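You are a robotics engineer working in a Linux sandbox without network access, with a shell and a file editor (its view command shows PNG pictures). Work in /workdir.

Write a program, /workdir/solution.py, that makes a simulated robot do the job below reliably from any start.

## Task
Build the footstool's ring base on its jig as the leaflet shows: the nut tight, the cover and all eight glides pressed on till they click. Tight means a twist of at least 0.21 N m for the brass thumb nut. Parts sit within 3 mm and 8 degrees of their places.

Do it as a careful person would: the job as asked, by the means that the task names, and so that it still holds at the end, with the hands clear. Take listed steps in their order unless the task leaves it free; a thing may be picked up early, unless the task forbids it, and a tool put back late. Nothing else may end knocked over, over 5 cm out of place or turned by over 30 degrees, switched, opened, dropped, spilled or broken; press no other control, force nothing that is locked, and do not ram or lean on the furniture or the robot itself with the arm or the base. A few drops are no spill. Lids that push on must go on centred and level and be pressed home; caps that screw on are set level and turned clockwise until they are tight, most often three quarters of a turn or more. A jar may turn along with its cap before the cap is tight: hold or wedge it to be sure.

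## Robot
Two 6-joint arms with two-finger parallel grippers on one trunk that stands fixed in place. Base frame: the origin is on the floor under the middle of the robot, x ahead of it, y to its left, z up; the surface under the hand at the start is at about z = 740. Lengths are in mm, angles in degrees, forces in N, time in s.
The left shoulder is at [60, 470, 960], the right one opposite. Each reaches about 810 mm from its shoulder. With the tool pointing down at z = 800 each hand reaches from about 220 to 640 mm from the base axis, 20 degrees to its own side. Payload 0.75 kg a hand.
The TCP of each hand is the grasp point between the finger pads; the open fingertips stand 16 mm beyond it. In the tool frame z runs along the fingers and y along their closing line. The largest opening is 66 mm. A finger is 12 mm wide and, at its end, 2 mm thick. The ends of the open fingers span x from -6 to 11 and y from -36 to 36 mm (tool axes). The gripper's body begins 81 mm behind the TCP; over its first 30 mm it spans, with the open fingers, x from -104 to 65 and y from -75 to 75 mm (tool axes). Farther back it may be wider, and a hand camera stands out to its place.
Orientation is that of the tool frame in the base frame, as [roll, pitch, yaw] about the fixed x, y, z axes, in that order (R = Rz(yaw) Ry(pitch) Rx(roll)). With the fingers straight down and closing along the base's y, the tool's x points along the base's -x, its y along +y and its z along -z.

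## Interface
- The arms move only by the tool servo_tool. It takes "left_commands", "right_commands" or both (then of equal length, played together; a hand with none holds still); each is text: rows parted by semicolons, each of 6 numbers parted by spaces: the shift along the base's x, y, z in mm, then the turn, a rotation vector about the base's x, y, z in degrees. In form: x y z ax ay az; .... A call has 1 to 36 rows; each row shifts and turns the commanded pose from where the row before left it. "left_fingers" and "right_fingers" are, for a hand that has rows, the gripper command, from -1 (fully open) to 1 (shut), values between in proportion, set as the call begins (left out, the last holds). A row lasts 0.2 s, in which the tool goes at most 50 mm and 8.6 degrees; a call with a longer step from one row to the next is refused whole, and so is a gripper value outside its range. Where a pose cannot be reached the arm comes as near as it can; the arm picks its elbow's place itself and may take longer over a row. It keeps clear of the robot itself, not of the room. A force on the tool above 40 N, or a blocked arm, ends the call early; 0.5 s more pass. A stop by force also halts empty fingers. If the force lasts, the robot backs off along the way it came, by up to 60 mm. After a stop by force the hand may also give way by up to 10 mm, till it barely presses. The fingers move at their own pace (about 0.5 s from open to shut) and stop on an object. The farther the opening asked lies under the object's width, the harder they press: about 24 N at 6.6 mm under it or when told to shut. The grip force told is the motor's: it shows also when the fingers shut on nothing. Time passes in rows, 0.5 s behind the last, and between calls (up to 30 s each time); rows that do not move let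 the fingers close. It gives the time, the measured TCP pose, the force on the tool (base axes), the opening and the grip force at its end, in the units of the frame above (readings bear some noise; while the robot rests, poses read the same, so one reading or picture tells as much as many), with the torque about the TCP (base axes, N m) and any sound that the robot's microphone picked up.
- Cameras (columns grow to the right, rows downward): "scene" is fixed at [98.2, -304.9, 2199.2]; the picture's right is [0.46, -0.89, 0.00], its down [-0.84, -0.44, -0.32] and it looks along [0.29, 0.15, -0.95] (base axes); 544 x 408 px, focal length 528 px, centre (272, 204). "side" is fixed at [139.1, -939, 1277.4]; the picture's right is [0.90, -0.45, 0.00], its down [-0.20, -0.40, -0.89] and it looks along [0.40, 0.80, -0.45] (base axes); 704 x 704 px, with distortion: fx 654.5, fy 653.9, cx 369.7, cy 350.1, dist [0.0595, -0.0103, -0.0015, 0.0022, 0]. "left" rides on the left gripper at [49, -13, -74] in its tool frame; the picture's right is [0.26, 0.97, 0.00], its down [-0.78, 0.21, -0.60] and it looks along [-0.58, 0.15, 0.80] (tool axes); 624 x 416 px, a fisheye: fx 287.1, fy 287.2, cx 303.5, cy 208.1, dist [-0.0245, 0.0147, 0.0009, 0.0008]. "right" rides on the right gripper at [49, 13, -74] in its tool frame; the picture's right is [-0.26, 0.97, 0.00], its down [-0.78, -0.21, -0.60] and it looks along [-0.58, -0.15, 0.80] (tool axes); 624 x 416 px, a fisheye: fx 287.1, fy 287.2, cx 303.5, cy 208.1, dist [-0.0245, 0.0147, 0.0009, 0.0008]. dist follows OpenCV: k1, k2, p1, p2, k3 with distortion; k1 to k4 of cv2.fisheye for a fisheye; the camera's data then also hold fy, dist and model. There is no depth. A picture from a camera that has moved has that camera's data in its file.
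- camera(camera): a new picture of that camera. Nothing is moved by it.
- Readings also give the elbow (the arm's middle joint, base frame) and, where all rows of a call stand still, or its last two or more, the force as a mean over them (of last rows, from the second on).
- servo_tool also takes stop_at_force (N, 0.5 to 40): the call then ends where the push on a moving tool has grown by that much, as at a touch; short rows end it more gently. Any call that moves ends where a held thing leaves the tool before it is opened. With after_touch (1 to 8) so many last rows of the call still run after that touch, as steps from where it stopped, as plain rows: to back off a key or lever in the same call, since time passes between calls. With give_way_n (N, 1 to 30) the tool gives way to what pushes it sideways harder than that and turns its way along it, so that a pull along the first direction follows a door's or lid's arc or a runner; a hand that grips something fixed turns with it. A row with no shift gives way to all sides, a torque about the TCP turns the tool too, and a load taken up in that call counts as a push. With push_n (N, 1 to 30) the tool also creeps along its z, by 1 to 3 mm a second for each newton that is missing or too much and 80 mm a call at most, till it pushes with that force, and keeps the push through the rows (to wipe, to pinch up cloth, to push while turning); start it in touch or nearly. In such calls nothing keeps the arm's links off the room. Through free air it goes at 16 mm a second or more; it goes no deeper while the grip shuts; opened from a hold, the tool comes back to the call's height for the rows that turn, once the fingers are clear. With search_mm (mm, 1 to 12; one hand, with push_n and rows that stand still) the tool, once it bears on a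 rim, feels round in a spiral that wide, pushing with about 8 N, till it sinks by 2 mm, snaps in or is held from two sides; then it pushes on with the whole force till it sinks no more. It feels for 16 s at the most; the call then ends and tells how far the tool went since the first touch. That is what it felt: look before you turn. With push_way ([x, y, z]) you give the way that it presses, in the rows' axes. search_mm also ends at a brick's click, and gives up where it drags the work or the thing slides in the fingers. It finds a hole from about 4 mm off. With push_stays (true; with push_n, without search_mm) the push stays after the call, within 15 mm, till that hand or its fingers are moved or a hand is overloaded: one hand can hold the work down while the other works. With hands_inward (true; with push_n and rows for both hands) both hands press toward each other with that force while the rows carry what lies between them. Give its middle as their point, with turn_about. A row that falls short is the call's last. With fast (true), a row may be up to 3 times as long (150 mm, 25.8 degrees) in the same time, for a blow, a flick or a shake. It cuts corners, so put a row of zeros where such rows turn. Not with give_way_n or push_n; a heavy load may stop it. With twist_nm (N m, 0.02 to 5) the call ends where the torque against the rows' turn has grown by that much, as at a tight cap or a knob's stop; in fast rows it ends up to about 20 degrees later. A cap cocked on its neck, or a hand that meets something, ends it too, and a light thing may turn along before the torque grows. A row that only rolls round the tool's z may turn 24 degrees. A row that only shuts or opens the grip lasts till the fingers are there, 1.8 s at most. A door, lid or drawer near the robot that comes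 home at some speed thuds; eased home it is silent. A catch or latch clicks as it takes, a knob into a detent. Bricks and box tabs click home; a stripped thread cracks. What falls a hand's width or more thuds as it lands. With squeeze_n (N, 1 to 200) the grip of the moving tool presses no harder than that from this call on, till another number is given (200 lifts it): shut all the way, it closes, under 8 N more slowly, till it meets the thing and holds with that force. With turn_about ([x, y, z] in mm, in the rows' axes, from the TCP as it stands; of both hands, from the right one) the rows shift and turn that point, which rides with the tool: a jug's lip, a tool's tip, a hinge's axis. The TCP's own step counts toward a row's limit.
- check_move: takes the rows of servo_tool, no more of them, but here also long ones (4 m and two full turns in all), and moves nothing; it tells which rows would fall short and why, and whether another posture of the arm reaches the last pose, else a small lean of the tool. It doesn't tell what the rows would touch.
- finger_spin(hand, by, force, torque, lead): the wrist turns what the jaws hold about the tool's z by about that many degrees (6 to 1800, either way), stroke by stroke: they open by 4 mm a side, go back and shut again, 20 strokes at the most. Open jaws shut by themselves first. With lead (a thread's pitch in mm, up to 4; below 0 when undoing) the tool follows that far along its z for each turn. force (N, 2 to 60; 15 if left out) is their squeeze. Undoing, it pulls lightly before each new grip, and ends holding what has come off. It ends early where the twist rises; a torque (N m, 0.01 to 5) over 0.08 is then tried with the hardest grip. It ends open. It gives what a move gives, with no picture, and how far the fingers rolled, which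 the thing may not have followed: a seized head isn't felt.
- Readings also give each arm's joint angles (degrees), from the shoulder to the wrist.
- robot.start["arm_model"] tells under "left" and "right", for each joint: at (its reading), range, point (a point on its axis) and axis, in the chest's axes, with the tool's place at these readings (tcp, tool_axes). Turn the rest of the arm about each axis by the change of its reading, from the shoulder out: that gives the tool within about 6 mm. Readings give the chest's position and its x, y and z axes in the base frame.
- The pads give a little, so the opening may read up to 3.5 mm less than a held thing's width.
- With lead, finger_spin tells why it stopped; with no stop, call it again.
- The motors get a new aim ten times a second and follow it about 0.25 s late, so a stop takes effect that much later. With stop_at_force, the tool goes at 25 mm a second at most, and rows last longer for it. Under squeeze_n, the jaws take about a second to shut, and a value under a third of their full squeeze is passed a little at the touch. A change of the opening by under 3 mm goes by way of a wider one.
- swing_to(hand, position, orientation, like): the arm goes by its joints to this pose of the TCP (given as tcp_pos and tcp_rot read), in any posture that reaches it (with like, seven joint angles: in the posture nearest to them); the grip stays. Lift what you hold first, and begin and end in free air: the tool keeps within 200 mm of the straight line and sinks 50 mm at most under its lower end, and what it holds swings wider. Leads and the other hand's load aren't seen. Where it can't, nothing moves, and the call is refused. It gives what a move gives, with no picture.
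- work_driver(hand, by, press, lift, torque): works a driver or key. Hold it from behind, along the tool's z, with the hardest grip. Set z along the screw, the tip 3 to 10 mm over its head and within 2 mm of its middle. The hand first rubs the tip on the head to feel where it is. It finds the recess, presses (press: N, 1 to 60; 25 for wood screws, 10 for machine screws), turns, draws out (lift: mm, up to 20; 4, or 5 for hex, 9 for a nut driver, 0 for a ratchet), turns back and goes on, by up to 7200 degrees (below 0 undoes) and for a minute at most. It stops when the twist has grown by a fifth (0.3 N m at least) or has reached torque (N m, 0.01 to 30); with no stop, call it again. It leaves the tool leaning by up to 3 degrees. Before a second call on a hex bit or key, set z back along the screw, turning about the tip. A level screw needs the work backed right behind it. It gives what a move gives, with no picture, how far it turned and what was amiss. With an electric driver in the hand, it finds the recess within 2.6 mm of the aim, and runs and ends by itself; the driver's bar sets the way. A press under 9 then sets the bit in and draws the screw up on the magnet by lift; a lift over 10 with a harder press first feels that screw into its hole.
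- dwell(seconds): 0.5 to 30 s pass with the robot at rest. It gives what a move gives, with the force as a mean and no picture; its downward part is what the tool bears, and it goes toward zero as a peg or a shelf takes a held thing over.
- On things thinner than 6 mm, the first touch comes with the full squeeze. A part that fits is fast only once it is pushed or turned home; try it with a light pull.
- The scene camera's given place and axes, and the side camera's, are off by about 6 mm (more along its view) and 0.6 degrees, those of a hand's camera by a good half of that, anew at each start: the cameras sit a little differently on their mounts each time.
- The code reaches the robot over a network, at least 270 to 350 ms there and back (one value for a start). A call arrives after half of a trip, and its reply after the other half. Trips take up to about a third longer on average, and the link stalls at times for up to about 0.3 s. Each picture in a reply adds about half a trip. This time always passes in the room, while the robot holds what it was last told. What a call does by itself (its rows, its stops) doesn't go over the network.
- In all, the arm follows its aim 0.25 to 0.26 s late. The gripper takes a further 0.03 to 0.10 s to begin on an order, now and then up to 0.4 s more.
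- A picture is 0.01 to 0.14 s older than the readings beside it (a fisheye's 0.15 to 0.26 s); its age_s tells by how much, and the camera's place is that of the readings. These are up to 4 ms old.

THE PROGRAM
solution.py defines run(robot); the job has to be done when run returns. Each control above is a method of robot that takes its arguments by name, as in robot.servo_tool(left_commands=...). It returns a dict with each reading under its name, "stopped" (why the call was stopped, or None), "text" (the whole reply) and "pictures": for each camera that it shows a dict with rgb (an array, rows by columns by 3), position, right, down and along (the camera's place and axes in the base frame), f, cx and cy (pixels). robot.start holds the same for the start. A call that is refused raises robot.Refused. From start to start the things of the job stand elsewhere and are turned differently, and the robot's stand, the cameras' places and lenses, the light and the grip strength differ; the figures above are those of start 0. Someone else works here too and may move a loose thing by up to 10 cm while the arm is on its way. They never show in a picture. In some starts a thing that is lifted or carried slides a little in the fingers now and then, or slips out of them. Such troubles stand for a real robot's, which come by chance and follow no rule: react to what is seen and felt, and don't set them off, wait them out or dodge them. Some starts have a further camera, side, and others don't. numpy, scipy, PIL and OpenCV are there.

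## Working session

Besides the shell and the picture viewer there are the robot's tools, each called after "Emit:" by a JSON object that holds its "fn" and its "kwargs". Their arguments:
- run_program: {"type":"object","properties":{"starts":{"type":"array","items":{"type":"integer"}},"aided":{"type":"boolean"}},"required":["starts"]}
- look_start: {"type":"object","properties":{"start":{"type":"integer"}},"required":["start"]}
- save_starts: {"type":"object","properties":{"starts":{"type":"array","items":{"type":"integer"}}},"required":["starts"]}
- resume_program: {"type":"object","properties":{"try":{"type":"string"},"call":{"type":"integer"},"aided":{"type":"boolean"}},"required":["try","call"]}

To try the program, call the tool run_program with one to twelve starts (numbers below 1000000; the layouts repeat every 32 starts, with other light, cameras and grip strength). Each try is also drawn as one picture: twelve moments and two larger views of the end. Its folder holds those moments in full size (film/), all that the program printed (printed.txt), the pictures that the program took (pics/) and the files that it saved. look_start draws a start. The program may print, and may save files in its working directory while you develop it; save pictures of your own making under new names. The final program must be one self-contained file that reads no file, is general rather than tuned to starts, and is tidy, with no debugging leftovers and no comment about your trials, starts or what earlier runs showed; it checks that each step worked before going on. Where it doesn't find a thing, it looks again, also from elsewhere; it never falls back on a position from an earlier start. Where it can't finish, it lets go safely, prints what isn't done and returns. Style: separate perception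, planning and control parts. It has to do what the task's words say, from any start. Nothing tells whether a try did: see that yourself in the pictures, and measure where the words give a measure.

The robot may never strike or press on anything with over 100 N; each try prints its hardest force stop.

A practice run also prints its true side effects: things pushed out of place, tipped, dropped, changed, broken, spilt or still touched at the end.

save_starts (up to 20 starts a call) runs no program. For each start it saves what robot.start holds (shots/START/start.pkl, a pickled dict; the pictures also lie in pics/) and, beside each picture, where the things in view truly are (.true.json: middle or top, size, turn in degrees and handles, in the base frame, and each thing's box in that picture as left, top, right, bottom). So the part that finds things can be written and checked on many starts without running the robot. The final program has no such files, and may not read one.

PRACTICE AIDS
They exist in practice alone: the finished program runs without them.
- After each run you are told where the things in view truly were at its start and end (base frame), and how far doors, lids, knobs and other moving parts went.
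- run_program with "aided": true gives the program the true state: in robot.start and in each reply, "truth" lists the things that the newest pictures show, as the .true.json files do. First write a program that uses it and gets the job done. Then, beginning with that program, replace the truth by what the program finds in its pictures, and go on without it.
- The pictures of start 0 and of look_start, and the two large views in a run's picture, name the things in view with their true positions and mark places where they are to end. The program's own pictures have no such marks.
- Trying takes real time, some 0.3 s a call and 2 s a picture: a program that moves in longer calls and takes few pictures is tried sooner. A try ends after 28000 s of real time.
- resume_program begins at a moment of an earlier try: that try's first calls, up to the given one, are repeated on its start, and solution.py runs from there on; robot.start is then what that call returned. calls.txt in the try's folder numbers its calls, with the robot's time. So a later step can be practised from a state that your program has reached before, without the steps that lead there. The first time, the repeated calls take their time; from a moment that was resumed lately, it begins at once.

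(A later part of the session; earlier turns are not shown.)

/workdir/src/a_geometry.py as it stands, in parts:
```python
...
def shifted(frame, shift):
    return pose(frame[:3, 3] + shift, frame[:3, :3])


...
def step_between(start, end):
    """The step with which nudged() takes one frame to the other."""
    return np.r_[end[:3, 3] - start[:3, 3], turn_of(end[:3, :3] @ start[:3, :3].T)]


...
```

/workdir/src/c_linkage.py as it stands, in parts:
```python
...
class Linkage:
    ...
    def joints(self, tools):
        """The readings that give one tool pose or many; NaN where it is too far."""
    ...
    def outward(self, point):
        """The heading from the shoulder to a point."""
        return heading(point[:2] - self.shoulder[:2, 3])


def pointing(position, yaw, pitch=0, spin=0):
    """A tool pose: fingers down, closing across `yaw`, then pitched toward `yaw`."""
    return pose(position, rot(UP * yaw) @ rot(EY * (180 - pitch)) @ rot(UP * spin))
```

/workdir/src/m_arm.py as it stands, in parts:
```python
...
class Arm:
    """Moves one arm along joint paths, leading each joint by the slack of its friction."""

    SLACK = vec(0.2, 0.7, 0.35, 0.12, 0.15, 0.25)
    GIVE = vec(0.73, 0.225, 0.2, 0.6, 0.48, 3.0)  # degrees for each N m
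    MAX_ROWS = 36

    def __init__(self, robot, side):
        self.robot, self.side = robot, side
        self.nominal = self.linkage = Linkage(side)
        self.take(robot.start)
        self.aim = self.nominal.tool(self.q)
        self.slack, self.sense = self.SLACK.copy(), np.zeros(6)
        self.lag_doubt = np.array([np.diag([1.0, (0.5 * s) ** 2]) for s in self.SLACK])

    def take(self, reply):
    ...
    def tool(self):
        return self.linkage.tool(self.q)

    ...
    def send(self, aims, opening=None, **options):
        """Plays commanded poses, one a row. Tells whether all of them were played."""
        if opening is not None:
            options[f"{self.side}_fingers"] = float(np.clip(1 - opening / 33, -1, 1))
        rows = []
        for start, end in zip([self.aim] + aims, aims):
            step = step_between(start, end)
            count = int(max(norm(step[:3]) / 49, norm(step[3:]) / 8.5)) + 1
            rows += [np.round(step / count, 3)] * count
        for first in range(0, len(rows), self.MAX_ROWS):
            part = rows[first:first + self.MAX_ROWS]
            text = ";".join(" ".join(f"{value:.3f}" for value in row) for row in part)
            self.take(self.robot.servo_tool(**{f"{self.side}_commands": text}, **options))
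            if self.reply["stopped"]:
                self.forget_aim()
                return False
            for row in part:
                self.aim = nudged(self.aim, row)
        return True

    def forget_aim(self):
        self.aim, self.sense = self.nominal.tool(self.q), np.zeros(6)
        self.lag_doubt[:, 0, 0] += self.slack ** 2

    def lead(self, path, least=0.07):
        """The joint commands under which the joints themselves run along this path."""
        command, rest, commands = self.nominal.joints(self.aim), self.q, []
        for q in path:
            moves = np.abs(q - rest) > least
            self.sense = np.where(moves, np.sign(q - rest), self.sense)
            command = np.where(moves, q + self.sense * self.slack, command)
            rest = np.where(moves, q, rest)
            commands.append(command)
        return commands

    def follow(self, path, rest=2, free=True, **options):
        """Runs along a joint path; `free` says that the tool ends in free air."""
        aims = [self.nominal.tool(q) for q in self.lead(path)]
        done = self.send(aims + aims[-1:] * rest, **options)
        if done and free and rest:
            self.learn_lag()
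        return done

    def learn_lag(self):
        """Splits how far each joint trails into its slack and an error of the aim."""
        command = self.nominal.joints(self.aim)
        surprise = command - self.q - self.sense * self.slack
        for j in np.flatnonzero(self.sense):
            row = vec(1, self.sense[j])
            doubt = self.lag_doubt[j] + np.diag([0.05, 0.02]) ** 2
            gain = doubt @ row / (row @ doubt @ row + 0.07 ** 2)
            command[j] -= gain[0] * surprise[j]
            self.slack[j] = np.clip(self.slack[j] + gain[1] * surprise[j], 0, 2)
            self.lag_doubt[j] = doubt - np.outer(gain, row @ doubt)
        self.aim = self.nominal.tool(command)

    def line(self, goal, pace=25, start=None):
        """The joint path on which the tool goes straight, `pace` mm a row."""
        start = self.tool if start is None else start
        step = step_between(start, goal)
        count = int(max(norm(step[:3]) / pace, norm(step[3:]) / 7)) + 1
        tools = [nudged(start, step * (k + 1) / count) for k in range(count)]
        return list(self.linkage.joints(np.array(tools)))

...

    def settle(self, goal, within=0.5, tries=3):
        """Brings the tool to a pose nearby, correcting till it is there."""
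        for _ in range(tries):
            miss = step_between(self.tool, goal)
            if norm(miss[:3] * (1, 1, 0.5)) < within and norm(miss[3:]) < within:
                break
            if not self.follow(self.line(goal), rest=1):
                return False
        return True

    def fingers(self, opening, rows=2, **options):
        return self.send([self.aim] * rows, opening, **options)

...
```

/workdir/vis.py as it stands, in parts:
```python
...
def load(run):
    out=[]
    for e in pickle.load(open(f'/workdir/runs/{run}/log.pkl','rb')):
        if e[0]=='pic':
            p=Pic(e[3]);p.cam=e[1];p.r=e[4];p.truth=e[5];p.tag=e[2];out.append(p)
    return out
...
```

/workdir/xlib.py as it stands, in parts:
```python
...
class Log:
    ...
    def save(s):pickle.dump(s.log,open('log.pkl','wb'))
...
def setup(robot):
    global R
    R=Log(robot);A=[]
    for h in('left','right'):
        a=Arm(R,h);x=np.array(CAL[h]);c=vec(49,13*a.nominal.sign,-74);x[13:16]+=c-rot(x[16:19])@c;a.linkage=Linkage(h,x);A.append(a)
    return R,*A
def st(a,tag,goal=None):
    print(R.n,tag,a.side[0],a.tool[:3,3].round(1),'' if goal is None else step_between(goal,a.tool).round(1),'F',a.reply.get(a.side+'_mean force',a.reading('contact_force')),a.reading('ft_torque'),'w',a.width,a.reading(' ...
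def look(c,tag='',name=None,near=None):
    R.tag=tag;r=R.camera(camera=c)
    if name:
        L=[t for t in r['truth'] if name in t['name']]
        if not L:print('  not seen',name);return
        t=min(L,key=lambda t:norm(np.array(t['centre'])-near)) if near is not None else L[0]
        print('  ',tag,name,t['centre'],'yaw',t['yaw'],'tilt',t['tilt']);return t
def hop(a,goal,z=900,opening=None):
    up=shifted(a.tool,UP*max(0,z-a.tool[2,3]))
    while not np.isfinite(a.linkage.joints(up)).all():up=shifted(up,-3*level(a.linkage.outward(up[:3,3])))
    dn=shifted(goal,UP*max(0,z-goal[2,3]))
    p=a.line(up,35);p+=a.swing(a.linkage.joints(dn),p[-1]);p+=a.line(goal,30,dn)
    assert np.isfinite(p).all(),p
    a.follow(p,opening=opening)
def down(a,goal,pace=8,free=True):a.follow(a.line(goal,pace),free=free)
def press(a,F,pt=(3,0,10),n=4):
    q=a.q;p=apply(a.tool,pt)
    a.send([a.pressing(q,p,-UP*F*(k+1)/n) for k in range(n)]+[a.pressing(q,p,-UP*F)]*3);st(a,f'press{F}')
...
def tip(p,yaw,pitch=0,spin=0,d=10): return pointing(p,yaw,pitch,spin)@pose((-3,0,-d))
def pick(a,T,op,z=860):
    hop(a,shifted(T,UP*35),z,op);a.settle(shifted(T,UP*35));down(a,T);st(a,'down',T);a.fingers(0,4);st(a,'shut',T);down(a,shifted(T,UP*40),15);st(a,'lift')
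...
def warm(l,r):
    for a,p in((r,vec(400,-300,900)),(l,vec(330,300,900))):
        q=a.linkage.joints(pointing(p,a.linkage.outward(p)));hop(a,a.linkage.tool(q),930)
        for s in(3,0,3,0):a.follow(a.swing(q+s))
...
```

```bash
cd /workdir; cat ba.py devlib.py mt.py pr.sh; cat solution.py
```

```text
from vis import *
from scipy.interpolate import CubicSpline
def chan(p,kind):
    if not hasattr(p,'ch'):p.ch={}
    if kind not in p.ch:
        L=np.log(p.img+20)
        p.ch[kind]={'dark':L[...,0]*.7+L[...,1]*.3,'blue':L[...,0]-L[...,2],'wood':L[...,2]-L[...,0],'any':L.mean(2)}[kind].copy()
    return p.ch[kind]
def measure(p,uv,n,rim,kind,R):
    t=np.arange(-R-1,R+1.01,.5);X=(uv[:,None]+t[None,:,None]*n[:,None]).astype(np.float32)
    pr=cv2.remap(chan(p,kind),X[...,0],X[...,1],cv2.INTER_CUBIC);g=pr[:,2:]-pr[:,:-2]
    c=cv2.remap(p.img,X[...,0],X[...,1],cv2.INTER_CUBIC);gc=norm(c[:,2:]-c[:,:-2])/(norm(c.mean(1))[:,None]+30)
    if R>3.5: g=np.where(rim[:,None],g if kind!='any' else gc,0)
    else: g=np.where(rim[:,None]&(g<0)&(kind!='any'),0,gc)
    t=t[1:-1];ok=cv2.remap(p.free,X[:,1:-1,0],X[:,1:-1,1],cv2.INTER_NEAREST)>0
    g=g*ok
    pk=np.zeros_like(g,bool);pk[:,1:-1]=(g[:,1:-1]>g[:,:-2])&(g[:,1:-1]>=g[:,2:])&ok[:,:-2]&ok[:,2:]
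    sc=np.sqrt(np.maximum(g,0))*pk*np.exp(-.5*(t/R)**2);k=np.clip(sc.argmax(1),1,len(t)-2);i=np.arange(len(g))
    a,b,c=g[i,k-1],g[i,k],g[i,k+1]
    off=t[k]+.25*np.clip((a-c)/np.minimum(a-2*b+c,-1e-9),-1,1)
    w=np.clip(b/.06,0,1)*(b>.02)*(sc.max(1)>0)*ok[:,len(t)//2]
    return off,w
class Obj:
    def __init__(s,name,fn,par,T,kind,free=(),dof=(),only=None,sp=.012):
        s.name=name;s.fn=fn;s.par=par;s.T=T;s.kind=kind;s.free=list(free);s.dof=list(dof);s.only=only;s.sp=sp;s.mesh=fn(**par)
def obs(p,o,R,objs=()):
    if o.only is not None and p.i not in o.only:return None
    M=inverse(p.T)@o.T;eye=inverse(M)[:3,3]
    e,sh,rim,X,D=samples(o.mesh,eye,o.sp)
    C=apply(M,X);uv=p.proj(C);k=(uv[:,0]>3)&(uv[:,0]<p.rgb.shape[1]-4)&(uv[:,1]>3)&(uv[:,1]<p.rgb.shape[0]-4)&(C[:,2]>5)
    k[k]=p.free[uv[k,1].astype(int),uv[k,0].astype(int)]>0
    for q in objs:
        if q is not o and k.any() and getattr(q,'occ',0):
            N=inverse(q.T)@o.T;ey=apply(N,eye);Y=apply(N,X[k])-ey
            k[k]=q.mesh.depth(ey,unit(Y))>norm(Y)-1.5
    if k.sum()<5:return None
    e,sh,rim,X,D,C,uv=[a[k] for a in(e,sh,rim,X,D,C,uv)]
    out=o.mesh.normals[o.mesh.edge_faces[e]].sum(1);N=unit(np.cross(D,X-eye));N*=np.sign((N*out).sum(1)+1e-9)[:,None]
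    tg=unit(p.proj(apply(M,X+.1*D))-uv);n=np.c_[tg[:,1],-tg[:,0]];n*=np.sign(((p.proj(apply(M,X+.1*N))-uv)*n).sum(1))[:,None]
    if o.kind!='wood' and getattr(o,'foot',None) is not None: rim=rim|(X[:,2]<o.foot+.01)
    off,w=measure(p,uv,n,rim,o.kind,R)
    G=np.stack([((p.proj(C+.01*a)-uv)*n).sum(1)/.01 for a in np.eye(3)],1)@p.T[:3,:3].T
    return dict(e=e,sh=sh,rim=rim,W=apply(o.T,X),uv=uv,n=n,off=off,w=w,G=G)
def solve(P,objs,Rs,shape=True,prior=(6,3),verbose=True,camfree=True):
    names=[]
    if shape:
        for o in objs:
            names+=[(id(o.par),f) for f in o.free if (id(o.par),f) not in names]+[(id(o),d) for d in o.dof]
    names+=[('bias','left'),('bias','right')]
    ns=len(names);N=ns+6*len(P)
    for R in Rs:
        H=np.eye(N)*.3;g=np.zeros(N);H[ns-2,ns-2]=H[ns-1,ns-1]=5 if R<3.5 else 1e6
        dP={}
        if shape:
            for o in objs:
                for f in o.free: dP[id(o),f]=(o.fn(**{**o.par,f:o.par[f]+.01}).points-o.mesh.points)/.01
        tot={}
        for j,p in enumerate(P):
            ci=list(range(ns+6*j,ns+6*j+6));W=1/np.repeat(prior,3)**2 if camfree else np.full(6,1e9)
            H[ci,ci]+=W
            if camfree:g[ci]+=W*step_between(p.T,getattr(p,'prior',p.read))
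            p.n=0;p.ss=0
            for o in objs:
                m=obs(p,o,R,objs)
                if m is None:continue
                G=m['G'];cols=[-G,-np.radians(np.cross(m['W']-p.T[:3,3],G))];ix=list(ci)
                if shape:
                    Jo=np.c_[G,np.radians(np.cross(m['W']-o.T[:3,3],G))]
                    for d in o.dof:cols.append(Jo[:,d:d+1]);ix.append(names.index((id(o),d)))
                    for f in o.free:
                        a,b=dP[id(o),f][o.mesh.edges[m['e']].T];v=(a+(b-a)*m['sh'][:,None])@o.T[:3,:3].T
                        cols.append((v*G).sum(1)[:,None]);ix.append(names.index((id(o.par),f)))
                off=m['off']
                if o.kind=='dark' and p.cam in BIAS:
                    cols.append(m['rim'][:,None]*1.);ix.append(names.index(('bias',p.cam)));off=off-m['rim']*BIAS[p.cam]
                J=np.hstack(cols);s=max(R/5,.4);w=m['w']/(1+(off/s)**2)/s**2*.3
                H[np.ix_(ix,ix)]+=J.T@(J*w[:,None]);g[ix]+=J.T@(w*off)
                k=m['w']>.5;tot.setdefault(o.name,[]).append(np.abs(off[k]));p.n+=(np.abs(off[k])<.7).sum();p.ss+=len(off)
        x=np.linalg.solve(H,g)
        for j,p in enumerate(P):p.T=nudged(p.T,x[ns+6*j:ns+6*j+6]);p.H=H[ns+6*j:ns+6*j+6,ns+6*j:ns+6*j+6]
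        BIAS['left']+=x[ns-2];BIAS['right']+=x[ns-1]
        if shape:
            done=set()
            for o in objs:
                for f in o.free:
                    if (id(o.par),f) not in done:o.par[f]+=x[names.index((id(o.par),f))];done.add((id(o.par),f))
                st=np.zeros(6)
                for d in o.dof:st[d]=x[names.index((id(o),d))]
                o.T=nudged(o.T,st)
            for o in objs:o.mesh=o.fn(**o.par)
    if verbose:
        print({k:round(float(np.median(np.concatenate(v))),2) for k,v in tot.items() if len(np.concatenate(v))},{k:round(v,2) for k,v in BIAS.items()})
        if shape:
            for o in objs:
                if o.free or o.dof:print(o.name,np.round(o.T[:3,3],1),np.round(turn_of(o.T),1),', '.join(f'{k}={v:.2f}' for k,v in o.par.items() if k in o.free))
BIAS={'left':0.,'right':0.}
def draw(p,objs,box=(0,0,624,416),k=1,gamma=1):
    pts=[]
    for o in objs:
        m=obs(p,o,2,objs)
        if m: good=(np.abs(m['off'])<.8)&(m['w']>0);pts+=[(m['uv'][good],(0,255,0)),(m['uv'][~good],(255,0,255))]
    return zoom(p.rgb,*box,k,pts,gamma)
def masks(P):
    for i,p in enumerate(P):p.i=i;p.free=np.ones(p.rgb.shape[:2],np.uint8)
    for c in('left','right'):
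        Q=[p for p in P if p.cam==c]
        if not Q:continue
        m=np.percentile([p.rgb[...,0] for p in Q],65,axis=0)>85
        m=cv2.erode(cv2.morphologyEx(m.astype(np.uint8),cv2.MORPH_CLOSE,np.ones((5,5))),np.ones((7,7)))
        for p in Q:p.free=m
def ring(ro,ri,z0,z1,c,rp,pr,ph,pt,br,bh,top=853):
    a=np.radians([0,30,60,90]);prof=[]
    for k,(r,z) in enumerate(((ro-c,z0+c),(ro-c,z1-c),(ri+c,z1-c),(ri+c,z0+c))):
        prof+=[(r+c*np.cos(t+(k-1)*np.pi/2),z+c*np.sin(t+(k-1)*np.pi/2)) for t in a]
    return Mesh(lathe(prof+prof[:1],96),*fourfold(lathe([(0,z1),(pr,z1),(pr,ph),(pt,top),(0,top)],16,(rp,0,0)),45),
       *fourfold(lathe([(0,z1),(br,z1),(br,bh),(pr,bh),(pr,ph),(pt,top),(0,top)],24,(rp,0,0))))
def nest(a,b,l,z0,z1,zc,ac):
    return Mesh(*fourfold(hull([(x,y,z) for y in(-l,l) for x,z in((a,z0),(b,z0),(b,z1),(ac,z1),(a,zc))])))
def plate(h,z1,r):
    return Mesh(hull([(sx*(h-r+r*cosd(a)),sy*(h-r+r*sind(a)),z) for sx in(-1,1) for sy in(-1,1) for a in range(0,91,15) for z in(740,z1)]))
def posts(a,b,w,z0,z1,ang): return Mesh(*fourfold(box((a,b),(-w,w),(z0,z1)),ang))
def clips(a,b,w,z0,z1,ang): return Mesh(*fourfold(box((a,b),(-w,w),(z0,z1)),ang))
def tray(x0,x1,y0,y1,z1): return Mesh(box((x0,x1),(y0,y1),(740,z1)))
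def puck(r,h,c,r0=None):
    return Mesh(lathe([(0,0),(r if r0 is None else r0,0)]+[(r-c+c*cosd(a),h-c+c*sind(a)) for a in(0,30,60,90)]+[(0,h)],48))
def washer(r,h,ri,c=.01): return Mesh(lathe([(ri,0),(r-c,0),(r,c),(r,h-c),(r-c,h),(ri,h),(ri,0)],48))
def hub(b,bh,nr,f0,f1,fr,pd,pr,ph,pt,ptop,sr,top):
    return Mesh(box((-b,b),(-b,b),(0,bh)),lathe([(nr,bh),(nr,f0),(fr,f0),(fr,f1),(0,f1)],48),*fourfold(lathe([(pr,f1),(pr,ph),(pt,ptop),(0,ptop)],12,(pd,0,0)),45))
def stud(f1,sr,top,**k): return Mesh(lathe([(0,f1),(sr,f1),(sr,top),(0,top)],16))
def leg(L,r0,h0,i0,r1,z1,h1,i1,c,**k):
    u=np.linspace(0,1,7);s=np.linspace(0,1,25);x=np.linspace(6,L-6,25)
    sp=CubicSpline(u,[k[f'z_{i}'] for i in range(7)]);z=sp(s);T=unit(np.c_[np.full(25,L-12.),0*s,sp(s,1)]);Nn=np.cross(T,EY)
    u4=np.linspace(0,1,5);w=CubicSpline(u4,[k[f'w{i}'] for i in range(5)])(s);t=CubicSpline(u4,[k[f't{i}'] for i in range(5)])(s)
    loops=[]
    for j in range(25):
        lp=[]
        for q,(sy,sz) in enumerate(((1,1),(-1,1),(-1,-1),(1,-1))):
            for a in(0,30,60,90): lp.append(vec(x[j],0,z[j])+EY*(sy*(w[j]-c)+c*cosd(a+90*q))+Nn[j]*(sz*(t[j]-c)+c*sind(a+90*q)))
        loops.append(lp)
    return Mesh(skin(np.array(loops)),lathe([(i0,0),(r0,0),(r0,h0),(i0,h0),(i0,0)],32),lathe([(i1,z1),(r1,z1),(r1,h1),(i1,h1),(i1,z1)],32,(L,0,0)))
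def rack(x0,x1,y0,y1,z1,bx0,bx1,a0,a1,az,b0,b1,bz): return Mesh(box((x0,x1),(y0,y1),(740,z1)),box((bx0,bx1),(a0,a1),(z1,az)),box((bx0,bx1),(b0,b1),(z1,bz)))
def tpose(t,c,sgn=1):
    R=rot(UP*t['yaw'])@rot(EY*t['tilt']*sgn);return pose(t['centre']-R@c,R)
from devlib import q6,fk,ik,SG,Rz,Ry
def chain(h,q):
    s=SG[h];S=np.array([60,-470*s,960.]);R1=Rz(s*q[0])
    E=S+R1@Ry(q[1])@[60,0,300];R3=R1@Ry(q[1]+q[2]);W=E+300*R3[:,2];R4=R3@Rz(s*q[3]);R=R4@Ry(q[4])@Rz(s*q[5])
    return np.array([S,S,E,W,W,W]),np.array([s*UP,R1[:,1],R1[:,1],s*R3[:,2],R4[:,1],s*R[:,2]]),pose(W+200*R[:,2],R)
def grav(h,q):
    pts,ax,T=chain(h,q);S,_,E,W=pts[:4]
    ms=[((S+E)/2+.15*(E-S),.8,1),(E+.55*(W-E),.75,2),(W+70*T[:3,2],.7,4),(apply(T,(-60,0,-110)),.15,5)]
    return np.array([sum(ax[j]@np.cross(c-pts[j],[0,0,-9.81*m]) for c,m,k in ms if k>=j) for j in range(6)])/1000
def basis(p,extra=()):
    h=p.cam;q=q6(p.r,h);pts,ax,T=chain(h,q);c=p.read[:3,3]
    J=np.r_[np.radians(np.cross(ax,c-pts)).T,ax.T];R=T[:3,:3];g=grav(h,q)
    B=[J,np.kron(np.eye(2),R)];sg=[2.]*6+[2.]*3+[.3]*3
    if 'g' in extra:B.append((J*g)[:,[1,2,4]]);sg+=[.3,.5,1]
    if 'b' in extra:B.append(J*p.dir);sg+=[.3]*6
    if 's' in extra:B.append((J*np.tanh(g/.05))[:,3:]);sg+=[.3]*3
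    if 'l' in extra:
        B.append(np.r_[np.array([unit(pts[2]-pts[1]),unit(pts[3]-pts[2])]).T,np.zeros((3,2))]);sg+=[1.5]*2
    if 'w' in extra:
        B.append(np.r_[np.c_[np.eye(3),np.radians(np.cross(np.eye(3),c-pts[0])).T],np.c_[np.zeros((3,3)),np.eye(3)]]);sg+=[1.5]*3+[.3]*3
    return np.hstack(B),np.array(sg)
def kfit(Q,extra=(),s=(.5,.15)):
    W=1/np.repeat(s,3);A=np.vstack([basis(p,extra)[0]*W[:,None] for p in Q]);sg=basis(Q[0],extra)[1]
    y=np.concatenate([step_between(p.read,p.T)*W for p in Q]);x=np.linalg.solve(A.T@A+np.diag(1/sg**2),A.T@y)
    return x,(y-A@x).reshape(-1,6)/W
def dirs(run,P,b=.15):
    st={};k=0
    for e in pickle.load(open(f'/workdir/runs/{run}/log.pkl','rb')):
        if e[0]=='move':
            for h in SG:
                q=q6(e[3],h);st[h]=np.clip(st.get(h,q),q-b,q+b)
        elif e[0]=='pic':
            if e[1] in SG:P[k].dir=(q6(P[k].r,e[1])-st[e[1]])/b
            k+=1
import numpy as np, time, pickle, os, sys
from scipy.spatial.transform import Rotation as Rot
DOWN=np.array([[-1,0,0],[0,1,0],[0,0,-1.]])
def Rv(v): return Rot.from_rotvec(np.asarray(v,float),degrees=True).as_matrix()
def ori(yaw=0,pitch=0,roll=0):
    "pitch>0: fingers point forward"
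    return Rv([0,0,yaw])@Rv([0,-pitch,0])@Rv([roll,0,0])@DOWN
class Dev:
    def __init__(s,robot):
        s.r=robot; s.last=robot.start; s.log=[]; s.cmd={h:s.pose(h) for h in('left','right')}
    def pose(s,h):
        return np.array(s.last[h+'_tcp_pos']),Rot.from_euler('xyz',s.last[h+'_tcp_rot'],degrees=True).as_matrix()
    def rows(s,h,rows,**k):
        for i in range(0,len(rows),36):
            txt=';'.join(' '.join('%.3f'%v for v in r) for r in rows[i:i+36])
            s.last=s.r.servo_tool(**{h+'_commands':txt},**k)
            p,R=s.cmd[h]
            for r in rows[i:i+36]:
                p=p+np.array(r[:3]);R=Rv(r[3:])@R
            s.cmd[h]=(p,R)
            s.log.append(('move',h,s.cmd[h],{a:b for a,b in s.last.items() if a!='pictures'}))
            if s.last['stopped']: print('STOP',s.last['stopped']);break
        return s.last
    def go(s,h,p,R=None,f=None,v=40,rest=1,**k):
        p0,R0=s.cmd[h]
        if R is None:R=R0
        d=np.array(p,float)-p0; w=Rot.from_matrix(R@R0.T).as_rotvec(degrees=True)
        n=int(max(1,np.ceil(np.linalg.norm(d)/v),np.ceil(np.linalg.norm(w)/8)))
        if f is not None:k[h+'_fingers']=f
        return s.rows(h,[np.r_[d,w]/n]*n+[np.zeros(6)]*rest,**k)
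    def err(s,h,tag=''):
        p,R=s.pose(h);p0,R0=s.cmd[h]
        print(tag,h,'cmd',np.round(p0,1),'err',np.round(p-p0,1),np.round(Rot.from_matrix(R@R0.T).as_rotvec(degrees=True),1),'F',s.last[h+'_contact_force'],'w',s.last[h+'_width'],'q',s.last[h+'_joint angles'])
    def pic(s,c,tag=''):
        r=s.r.camera(camera=c)
        s.log.append(('pic',c,tag,r['pictures'][c],{a:b for a,b in s.last.items() if a not in('pictures','truth')},r.get('truth')))
        return r['pictures'][c]
    def save(s): pickle.dump(s.log,open('log.pkl','wb'))

SG={'right':1,'left':-1}
def Rz(a):
    c,s=np.cos(np.radians(a)),np.sin(np.radians(a));return np.array([[c,-s,0],[s,c,0],[0,0,1]])
def Ry(a):
    c,s=np.cos(np.radians(a)),np.sin(np.radians(a));return np.array([[c,0,s],[0,1,0],[-s,0,c]])
def fk(h,q):
    s=SG[h];S=np.array([60,-470*s,960.]);R1=Rz(s*q[0])
    E=S+R1@Ry(q[1])@[60,0,300];R3=R1@Ry(q[1]+q[2]);W=E+300*R3[:,2]
    R=R3@Rz(s*q[3])@Ry(q[4])@Rz(s*q[5]);return W+200*R[:,2],R
def ik(h,p,R):
    s=SG[h];S=np.array([60,-470*s,960.]);W=np.asarray(p)-200*R[:,2]-S
    ph=np.degrees(np.arctan2(W[1],W[0]));r=np.hypot(W[0],W[1]);D=np.linalg.norm(W);L=np.hypot(60,300);o=np.degrees(np.arctan2(60,300))
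    c=(D*D-L*L-300**2)/(2*L*300)
    if c>1:return None
    b=np.arccos(c);q2=np.degrees(np.arctan2(r,W[2])-np.arctan2(300*np.sin(b),L+300*np.cos(b)))-o;q3=np.degrees(b)+o
    M=(Rz(ph)@Ry(q2+q3)).T@R
    sg=1 if M[0,2]>=0 else -1
    q5=sg*np.degrees(np.arccos(np.clip(M[2,2],-1,1)));q4=np.degrees(np.arctan2(sg*M[1,2],sg*M[0,2]));q6=np.degrees(np.arctan2(sg*M[2,1],-sg*M[2,0]))
    return np.array([s*ph,q2,q3,s*q4,q5,s*q6])
def az(h,p): return np.degrees(np.arctan2(p[1]+470*SG[h],p[0]-60))
def rad(h,p,tilt=0,spin=0,dy=0): return ori(az(h,p)+dy,tilt)@Rz(spin)
def ok(q): return q is not None and q[1]<68 and q[2]>22 and abs(q[5])<172 and -100<q[4]<122
def q6(r,h): q=r[h+'_joint angles'];return np.array(q[:2]+q[3:])
def jgo(d,h,p,R,rest=2,f=None):
    q1=ik(h,p,R)
    if not ok(q1): print('unreachable',p,q1);return False
    q0=ik(h,*d.cmd[h])
    for n in range(1,200):
        P=[fk(h,q0+(q1-q0)*t) for t in np.linspace(0,1,n+1)]
        rows=[np.r_[b[0]-a[0],Rot.from_matrix(b[1]@a[1].T).as_rotvec(degrees=True)] for a,b in zip(P,P[1:])]
        if max(np.linalg.norm(r[:3]) for r in rows)<40 and max(np.linalg.norm(r[3:]) for r in rows)<8.3:break
    d.rows(h,rows+[np.zeros(6)]*rest,**({} if f is None else {h+'_fingers':f}))
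    print(h,np.round(p),'q',np.round(q1,1),'dq',np.round(q6(d.last,h)-q1,1),'dir',np.sign(np.round(q1-q0)).astype(int))
    return True
import sys,glob,numpy as np,cv2
from PIL import Image
def mont(ims,out,cols=3,labels=None):
    h=max(i.shape[0] for i in ims);w=max(i.shape[1] for i in ims)
    rows=(len(ims)+cols-1)//cols
    M=np.zeros((rows*h,cols*w,3),np.uint8)
    for k,i in enumerate(ims):
        if i.ndim==2:i=np.dstack([i]*3)
        r,c=divmod(k,cols);M[r*h:r*h+i.shape[0],c*w:c*w+i.shape[1]]=i
        if labels: cv2.putText(M,str(labels[k]),(c*w+3,r*h+14),0,.5,(0,255,0),1,cv2.LINE_AA)
    Image.fromarray(M).save(out)
if __name__=='__main__':
    fs=sys.argv[3:]
    mont([np.array(Image.open(f).convert('RGB')) for f in fs],sys.argv[1],int(sys.argv[2]),[f.split('/')[-1] for f in fs])
d=$(ls -d /workdir/runs/* | tail -1); echo $d; head -c -${1:-1900} $d/printed.txt | cut -c1-220
import sys
sys.path.insert(0,'/workdir')
from xlib import *
def run(robot):
    R,l,r=setup(robot)
    try:
        warm(l,r)
        p=vec(324,-367,750);T=tip(p,r.linkage.outward(p)+90,28,0,11);pick(r,T,60,900);look('right','held','cover')
        g=J+UP*823.5;T=tip(g,53,28,0,11)
        hop(r,shifted(T,UP*22),915);r.settle(shifted(T,UP*22));st(r,'hover',T);t=look(r.side,'hover','cover',g)
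        T=shifted(r.tool,g-t['centre']);r.settle(shifted(T,UP*18),tries=6);st(r,'hover',T)
        down(r,shifted(T,UP*4),3,False);st(r,'in',T);look(r.side,'in','cover',g)
        for F in(3,6,10,15):press(r,F,n=1)
        look(r.side,'pressed','cover',g)
        r.fingers(60,3);st(r,'open');relax(r);down(r,shifted(T,UP*40),15);look('right','free','cover')
        # flip a glide onto its side and back
        p=vec(519,-400,747);y=r.linkage.outward(p)+90
        pick(r,tip(p+UP,y,-38,0,12),40,860);look('right','held','glide',p)
        put(r,tip(p+UP*4,y,48,0,12),40,800);look('right','on side','glide',p);R.dwell(seconds=3);t=look('right','on side','glide',p)
        p=vec(*t['centre']);pick(r,tip(p,y,48,0,12),40,800);look('right','held','glide',p)
        put(r,tip(p*(1,1,0)+UP*751,y,-20,0,12),40,800);look('right','upright','glide',p)
        hop(r,pointing(vec(480,-200,900),33),900)
        # small steps
        rng=np.random.default_rng(0);D=[]
        for a in(r,):
            T=a.tool
            for k in range(50):
                g=shifted(T,rng.normal(0,1.5,3));q0=a.q;c0=a.nominal.joints(a.aim);qg=a.linkage.joints(g)
                c1=a.lead([qg])[0];n=1 if k%2 else 4
                a.send([a.nominal.tool(c) for c in np.linspace(c0,c1,n+1)[1:]]+[a.nominal.tool(c1)]);q1=a.q;a.send([a.aim]*2)
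                D.append((n,q0,c0,qg,c1,q1,a.q,a.slack.copy()))
        pickle.dump(D,open('steps.pkl','wb'))
        hop(r,pointing(vec(400,-300,900),33),900)
        # drag
        T=tip(J+level(180)*145+UP*827,-90,0,0,8);hop(l,shifted(T,UP*40),900,50);down(l,T);l.fingers(0,3);st(l,'ring',T)
        for k in range(1,9):l.follow(l.line(shifted(T,vec(-12,3,0)*k),4,shifted(T,vec(-12,3,0)*(k-1))),free=False);st(l,'drag',T)
        relax(l);l.fingers(50,3);down(l,shifted(l.tool,UP*60));look('left','dragged','hub')
    finally:R.save()
```

View /workdir/start0/pics/000_side.png

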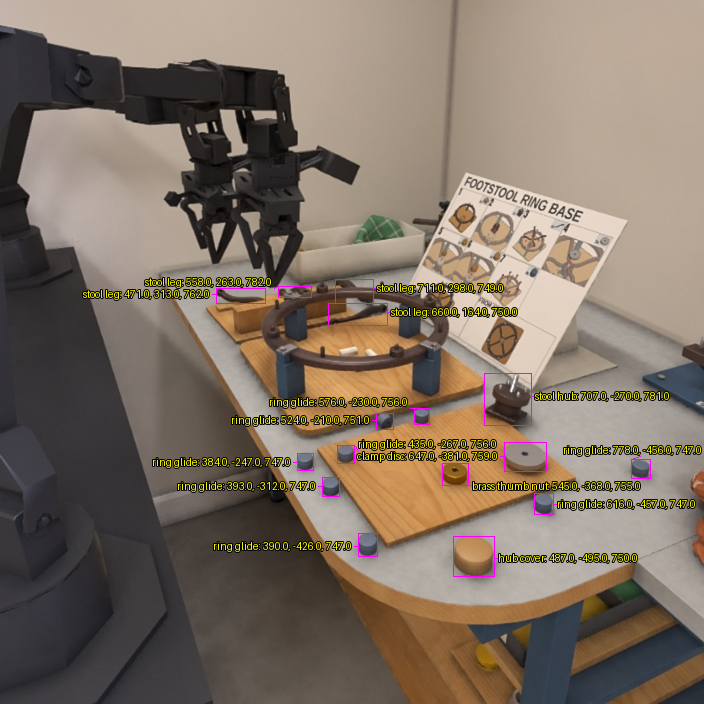

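View /workdir/v/scenes0.png

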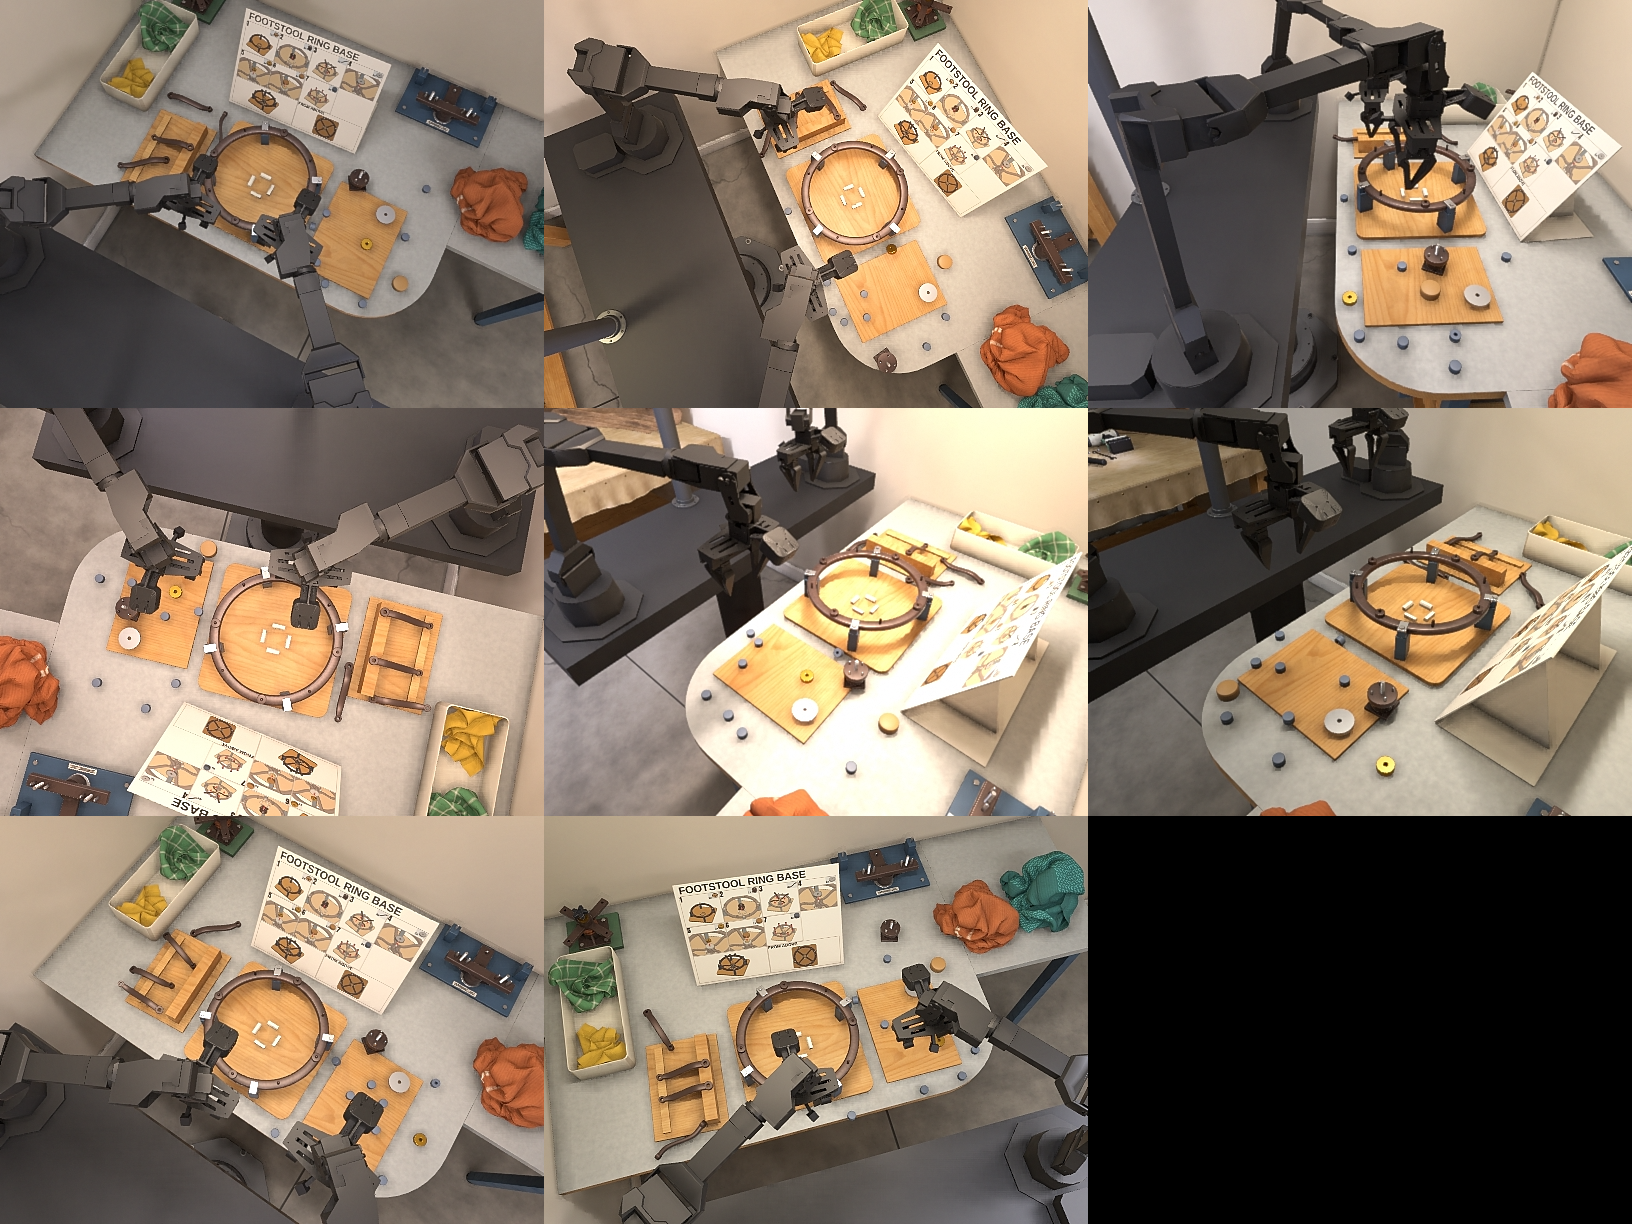

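```bash
cd /workdir; cat tr.py; ls shots/0 shots/0/pics; python3 -c "
import json;d=json.load(open('shots/5/pics/000_scene.true.json'))
print(type(d));
for t in (d if isinstance(d,list) else d['things']):print(t)
" | cut -c1-260
```

```text
import json,glob,collections
allt=collections.defaultdict(list)
for i in range(32):
    seen={}
    for f in glob.glob(f'shots/{i}/pics/*.true.json'):
        for t in json.load(open(f))['things']:
            seen[(t['name'],tuple(t['centre']))]=t
    for t in seen.values(): allt[t['name']].append((i,t))
    print(i, len(seen), end='; ')
print()
for n,l in allt.items():
    print(n, set(tuple(t['size']) for i,t in l), set(k for i,t in l for k in t))
    last=-1
    for i,t in l:
        if i!=last: print('\n ',i,end=': ') if n in('stool leg','ring glide') else print(' |',i,end=': ')
        last=i
        c=t['centre']
        if n=='ring glide': print(f"({c[0]:.0f},{c[1]:.0f},{c[2]:.0f}) t{t['tilt']}",end=' ')
        else: print(f"({c[0]:.0f},{c[1]:.0f},{c[2]:.0f}) y{t['yaw']:.0f} t{t['tilt']}",end=' ')
    print()
shots/0:
pics
start.pkl

shots/0/pics:
000_left.json
000_left.png
000_left.true.json
000_right.json
000_right.png
000_right.true.json
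000_scene.json
000_scene.png
000_scene.true.json
000_side.json
000_side.png
000_side.true.json
<class 'dict'>
{'name': 'stool leg', 'centre': [623.0, 345.0, 750.0], 'size': [144.0, 22.0, 50.0], 'yaw': -49.0, 'tilt': 22, 'foot_top_z': [701.0, 799.0], 'box': [431, 164, 457, 202]}
{'name': 'stool leg', 'centre': [357.0, 451.0, 756.0], 'size': [144.0, 22.0, 50.0], 'yaw': -105.0, 'tilt': 16, 'foot_top_z': [712.0, 800.0], 'box': [356, 124, 395, 138]}
{'name': 'stool leg', 'centre': [469.0, 373.0, 782.0], 'size': [144.0, 22.0, 50.0], 'yaw': -90.0, 'tilt': 0, 'foot_top_z': [757.0, 807.0], 'box': [382, 142, 410, 154]}
{'name': 'stool leg', 'centre': [358.0, 252.0, 752.0], 'size': [144.0, 22.0, 50.0], 'yaw': -179.0, 'tilt': 159, 'foot_top_z': [703.0, 801.0], 'box': [315, 152, 361, 172]}
{'name': 'stool hub', 'centre': [577.0, -197.0, 783.0], 'size': [56.0, 56.0, 69.0], 'yaw': -172.0, 'tilt': 0, 'foot_top_z': [749.0, 818.0], 'box': [276, 273, 312, 313]}
{'name': 'clamp disc', 'centre': [547.0, -281.0, 759.0], 'size': [54.0, 54.0, 8.0], 'yaw': -90.0, 'tilt': 0, 'foot_top_z': [755.0, 763.0], 'box': [236, 301, 266, 328]}
{'name': 'brass thumb nut', 'centre': [660.0, -288.0, 746.0], 'size': [32.0, 32.0, 12.0], 'yaw': -166.0, 'tilt': 0, 'foot_top_z': [740.0, 752.0], 'box': [288, 348, 307, 369]}
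{'name': 'hub cover', 'centre': [324.0, -367.0, 750.0], 'size': [43.0, 43.0, 21.0], 'yaw': -177.0, 'tilt': 0, 'foot_top_z': [740.0, 761.0], 'box': [128, 272, 152, 294]}
{'name': 'ring glide', 'centre': [359.0, -262.0, 756.0], 'size': [22.0, 22.0, 14.0], 'yaw': 41.0, 'tilt': 0, 'foot_top_z': [749.0, 763.0], 'box': [187, 254, 198, 266]}
{'name': 'ring glide', 'centre': [519.0, -400.0, 747.0], 'size': [22.0, 22.0, 14.0], 'yaw': 60.0, 'tilt': 0, 'foot_top_z': [740.0, 754.0], 'box': [184, 344, 198, 360]}
{'name': 'ring glide', 'centre': [470.0, -335.0, 756.0], 'size': [22.0, 22.0, 14.0], 'yaw': 37.0, 'tilt': 0, 'foot_top_z': [749.0, 764.0], 'box': [194, 303, 207, 318]}
{'name': 'ring glide', 'centre': [378.0, -407.0, 747.0], 'size': [22.0, 22.0, 14.0], 'yaw': -88.0, 'tilt': 0, 'foot_top_z': [740.0, 754.0], 'box': [132, 303, 146, 317]}
{'name': 'ring glide', 'centre': [390.0, -117.0, 751.0], 'size': [22.0, 22.0, 14.0], 'yaw': -178.0, 'tilt': 85, 'foot_top_z': [736.0, 766.0], 'box': [246, 227, 258, 238]}
{'name': 'ring glide', 'centre': [311.0, -287.0, 756.0], 'size': [22.0, 22.0, 14.0], 'yaw': 89.0, 'tilt': 0, 'foot_top_z': [749.0, 763.0], 'box': [162, 249, 174, 261]}
{'name': 'ring glide', 'centre': [272.0, -193.0, 747.0], 'size': [22.0, 22.0, 14.0], 'yaw': 91.0, 'tilt': 0, 'foot_top_z': [740.0, 754.0], 'box': [187, 223, 197, 233]}
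{'name': 'ring glide', 'centre': [484.0, -201.0, 756.0], 'size': [22.0, 22.0, 14.0], 'yaw': -24.0, 'tilt': 0, 'foot_top_z': [749.0, 763.0], 'box': [251, 267, 262, 280]}
```

```bash
cd /workdir; cat > t.py <<'E'
import pickle,numpy as np
np.set_printoptions(precision=2,suppress=True,linewidth=220)
D=pickle.load(open('runs/015_start5/steps.pkl','rb'))
for j in range(6):
    a=np.array([(d[4][j]-d[1][j],d[6][j]-d[1][j],d[4][j]-d[6][j]) for d in D]);o=np.argsort(a[:,0])[::2]
    print(j,'push ',a[o,0]);print('  moved',a[o,1]);print('  trail',a[o,2])
E
python3 t.py
```

```text
0 push  [-0.67 -0.62 -0.59 -0.57 -0.55 -0.53 -0.52 -0.49 -0.46 -0.41 -0.4  -0.4  -0.39 -0.35  0.34  0.38  0.4   0.4   0.45  0.47  0.49  0.52  0.55  0.59  0.68]
  moved [-0.29 -0.31 -0.18 -0.22 -0.14 -0.02 -0.11 -0.03 -0.15 -0.06 -0.07 -0.08 -0.05 -0.05  0.03  0.01  0.03  0.11  0.18  0.07  0.05  0.14  0.09  0.19  0.27]
  trail [-0.38 -0.31 -0.4  -0.34 -0.41 -0.51 -0.4  -0.47 -0.31 -0.35 -0.34 -0.32 -0.34 -0.31  0.31  0.38  0.37  0.29  0.27  0.39  0.44  0.38  0.47  0.4   0.42]
1 push  [-1.93 -1.75 -1.7  -1.59 -1.45 -1.41 -1.35 -1.32 -1.21 -1.17 -1.11 -1.11 -1.05 -0.93 -0.89 -0.85 -0.82 -0.77 -0.75 -0.7  -0.69 -0.59 -0.55 -0.08  0.5 ]
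  moved [-0.18 -0.09 -0.11 -0.05 -0.06 -0.   -0.04 -0.09 -0.07 -0.04  0.11 -0.08 -0.02 -0.08  0.03  0.   -0.09 -0.15  0.02  0.02 -0.03  0.05  0.06  0.2   0.44]
  trail [-1.74 -1.66 -1.59 -1.54 -1.39 -1.4  -1.31 -1.22 -1.15 -1.14 -1.22 -1.03 -1.03 -0.85 -0.92 -0.85 -0.73 -0.62 -0.76 -0.71 -0.66 -0.64 -0.61 -0.28  0.06]
2 push  [-0.11  0.3   0.4   0.48  0.64  0.79  1.08  1.13  1.2   1.24  1.3   1.46  1.57  1.62  1.65  1.67  1.72  1.78  1.89  2.14  2.2   2.36  2.54  2.75  3.16]
  moved [-1.28 -0.57 -1.05 -0.88 -0.23 -0.68 -0.    0.07 -0.14 -0.33 -0.11 -0.12  0.04  0.   -0.03  0.05 -0.04  0.11  0.04  0.15  0.07  0.32  0.45  0.86  1.05]
  trail [1.17 0.87 1.44 1.36 0.87 1.47 1.08 1.05 1.34 1.56 1.4  1.58 1.53 1.61 1.68 1.62 1.75 1.67 1.85 1.99 2.13 2.03 2.09 1.89 2.11]
3 push  [-0.37  0.59  0.59  0.6   0.6   0.6   0.6   0.69  0.69  0.7   0.7   0.7   0.71  0.71  0.71  0.72  0.79  0.8   0.8   0.81  0.81  0.81  0.85  0.9   1.03]
  moved [-1.04 -0.09 -0.01 -0.19  0.01  0.01  0.01 -0.02 -0.11 -0.01  0.    0.1  -0.1  -0.1   0.12  0.01  0.09  0.07  0.1   0.1   0.2   0.09  0.11  0.09  0.22]
  trail [0.67 0.68 0.6  0.79 0.59 0.59 0.59 0.7  0.8  0.7  0.7  0.6  0.8  0.81 0.6  0.71 0.7  0.72 0.7  0.71 0.61 0.72 0.74 0.81 0.8 ]
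4 push  [-2.62 -2.32 -2.15 -2.03 -1.86 -1.85 -1.8  -1.75 -1.72 -1.63 -1.62 -1.61 -1.57 -1.48 -1.46 -1.35 -1.32 -1.27 -1.25 -1.21 -1.1  -1.05 -0.98 -0.87 -0.73]
  moved [-0.74 -0.54 -0.48 -0.3  -0.23 -0.16 -0.16 -0.46 -0.06  0.08 -0.05 -0.06 -0.33  0.26  0.03  0.09 -0.15  0.53  0.52  0.34  0.33  0.62  0.15  0.73  0.82]
  trail [-1.88 -1.78 -1.66 -1.73 -1.63 -1.7  -1.64 -1.29 -1.65 -1.71 -1.58 -1.55 -1.24 -1.74 -1.5  -1.45 -1.17 -1.8  -1.77 -1.55 -1.43 -1.67 -1.14 -1.61 -1.55]
5 push  [-0.95 -0.86 -0.81 -0.77 -0.73 -0.7  -0.67 -0.66 -0.64 -0.61 -0.6  -0.58 -0.56 -0.54 -0.53 -0.51 -0.49 -0.49 -0.45 -0.4  -0.39 -0.38 -0.36 -0.34 -0.31]
  moved [-0.22  0.   -0.19 -0.06 -0.04  0.03 -0.01  0.04 -0.05 -0.12 -0.04  0.02 -0.01  0.03  0.06  0.03  0.03 -0.04 -0.09  0.18  0.07  0.01  0.22  0.09  0.08]
  trail [-0.73 -0.87 -0.62 -0.71 -0.69 -0.73 -0.66 -0.7  -0.58 -0.49 -0.56 -0.6  -0.55 -0.57 -0.59 -0.54 -0.52 -0.45 -0.36 -0.58 -0.46 -0.38 -0.58 -0.42 -0.39]
```

```bash
cd /workdir; python3 - <<'E'
s=open('src/m_arm.py').read()
a=s.index('    def forget_aim');b=s.index('    def line(')
s=s[:a]+'''    def forget_aim(self):
        self.aim = self.nominal.tool(self.q)
        self.sense, self.run = np.zeros(6), np.zeros(6)

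    def lead(self, path, least=0.06):
        """The joint commands under which the joints themselves run along this path."""
        command, rest, commands = self.nominal.joints(self.aim), self.q, []
        for q in path:
            moves = np.abs(q - rest) > least
            sense = np.where(moves, np.sign(q - rest), self.sense)
            self.run = self.run * (sense == self.sense) + moves * np.abs(q - rest)
            self.sense, rest = sense, np.where(moves, q, rest)
            command = np.where(moves, q + sense * self.slack, command)
            commands.append(command)
        return commands

    def follow(self, path, rest=1, free=True, **options):
        """Runs along a joint path; `free` says that the tool ends in free air."""
        before = self.sense * (self.run > 1) * self.free
        aims = [self.nominal.tool(q) for q in self.lead(path)]
        done = self.send(aims + aims[-1:] * rest, **options)
        self.free = done and free and rest > 0
        if self.free:
            self.learn_lag((before * self.sense < 0) & (self.run > 1))
        return done

    def learn_lag(self, turned_back):
        """Splits how far each joint trails into its slack and an error of the aim."""
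        surprise = self.nominal.joints(self.aim) - self.q - self.sense * self.slack
        growth = 0.15 * turned_back * np.clip(self.sense * surprise, -0.5, 0.5)
        self.slack = np.clip(self.slack + growth, 0.4 * self.SLACK, 2 * self.SLACK)
        self.aim = self.nominal.tool(self.q + self.sense * self.slack)

'''+s[b:]
s=s.replace('''        self.aim = self.nominal.tool(self.q)
        self.slack, self.sense = self.SLACK.copy(), np.zeros(6)
        self.lag_doubt = np.array([np.diag([1.0, (0.5 * s) ** 2]) for s in self.SLACK])
''','''        self.forget_aim()
        self.slack, self.free = self.SLACK.copy(), False
''').replace("vec(0.2, 0.7, 0.35, 0.12, 0.15, 0.25)","vec(0.3, 0.75, 0.4, 0.12, 0.15, 0.22)").replace("within=0.5, tries=3","within=0.5, tries=5")
open('src/m_arm.py','w').write(s)
E
tail -3 runs/014_start5/calls.txt | cut -c1-200; grep -n "" runs/015_start5/calls.txt | sed -n '1,3p' | cut -c1-200
cat > solution.py <<'E'
import sys
sys.path.insert(0,'/workdir')
from xlib import *
def run(robot):
    R,l,r=setup(robot)
    try:
        warm(l,r);print(l.slack,r.slack)
        p=vec(324,-367,750);T=tip(p,r.linkage.outward(p)+90,28,0,11);pick(r,T,60,900);look('right','held','cover')
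        g=J+UP*823.5;T=tip(g,53,28,0,11)
        hop(r,shifted(T,UP*22),915);r.settle(shifted(T,UP*22));st(r,'hover',T);t=look(r.side,'hover','cover',g)
        T=shifted(r.tool,g-t['centre']);r.settle(shifted(T,UP*18),tries=6);st(r,'hover',T)
        down(r,shifted(T,UP*4),3,False);st(r,'in',T)
        r.fingers(60,3);st(r,'open');down(r,shifted(T,UP*40),15);look('right','free','cover')
        hop(r,pointing(vec(400,-300,900),33),900)
        T=tip(J+UP*836,-45,0,0,16.8);hop(l,shifted(T,UP*12),900,0);l.settle(shifted(T,UP*12));st(l,'hover',T)
        down(l,T,3,False);st(l,'touch',T)
        for F in(4,8,12,16,20,25,30,35):
            press(l,F,(3,0,16),1)
            if 'heard' in l.reply or l.reply['stopped']:break
        down(l,shifted(T,UP*50),15);look('left','pressed','cover')
        rng=np.random.default_rng(0);T=l.tool
        for k in range(8):
            g=shifted(T,rng.normal(0,2,3));n=R.n;l.settle(g);print(R.n-n,step_between(g,l.tool).round(1),end=';')
        print(l.slack,r.slack)
    finally:R.save()
E
```

```text
393 716.3 s servo_tool
394 719.5 s servo_tool
395 719.9 s camera
1:1 2.3 s servo_tool
2:2 4.0 s servo_tool
3:3 5.6 s servo_tool
```

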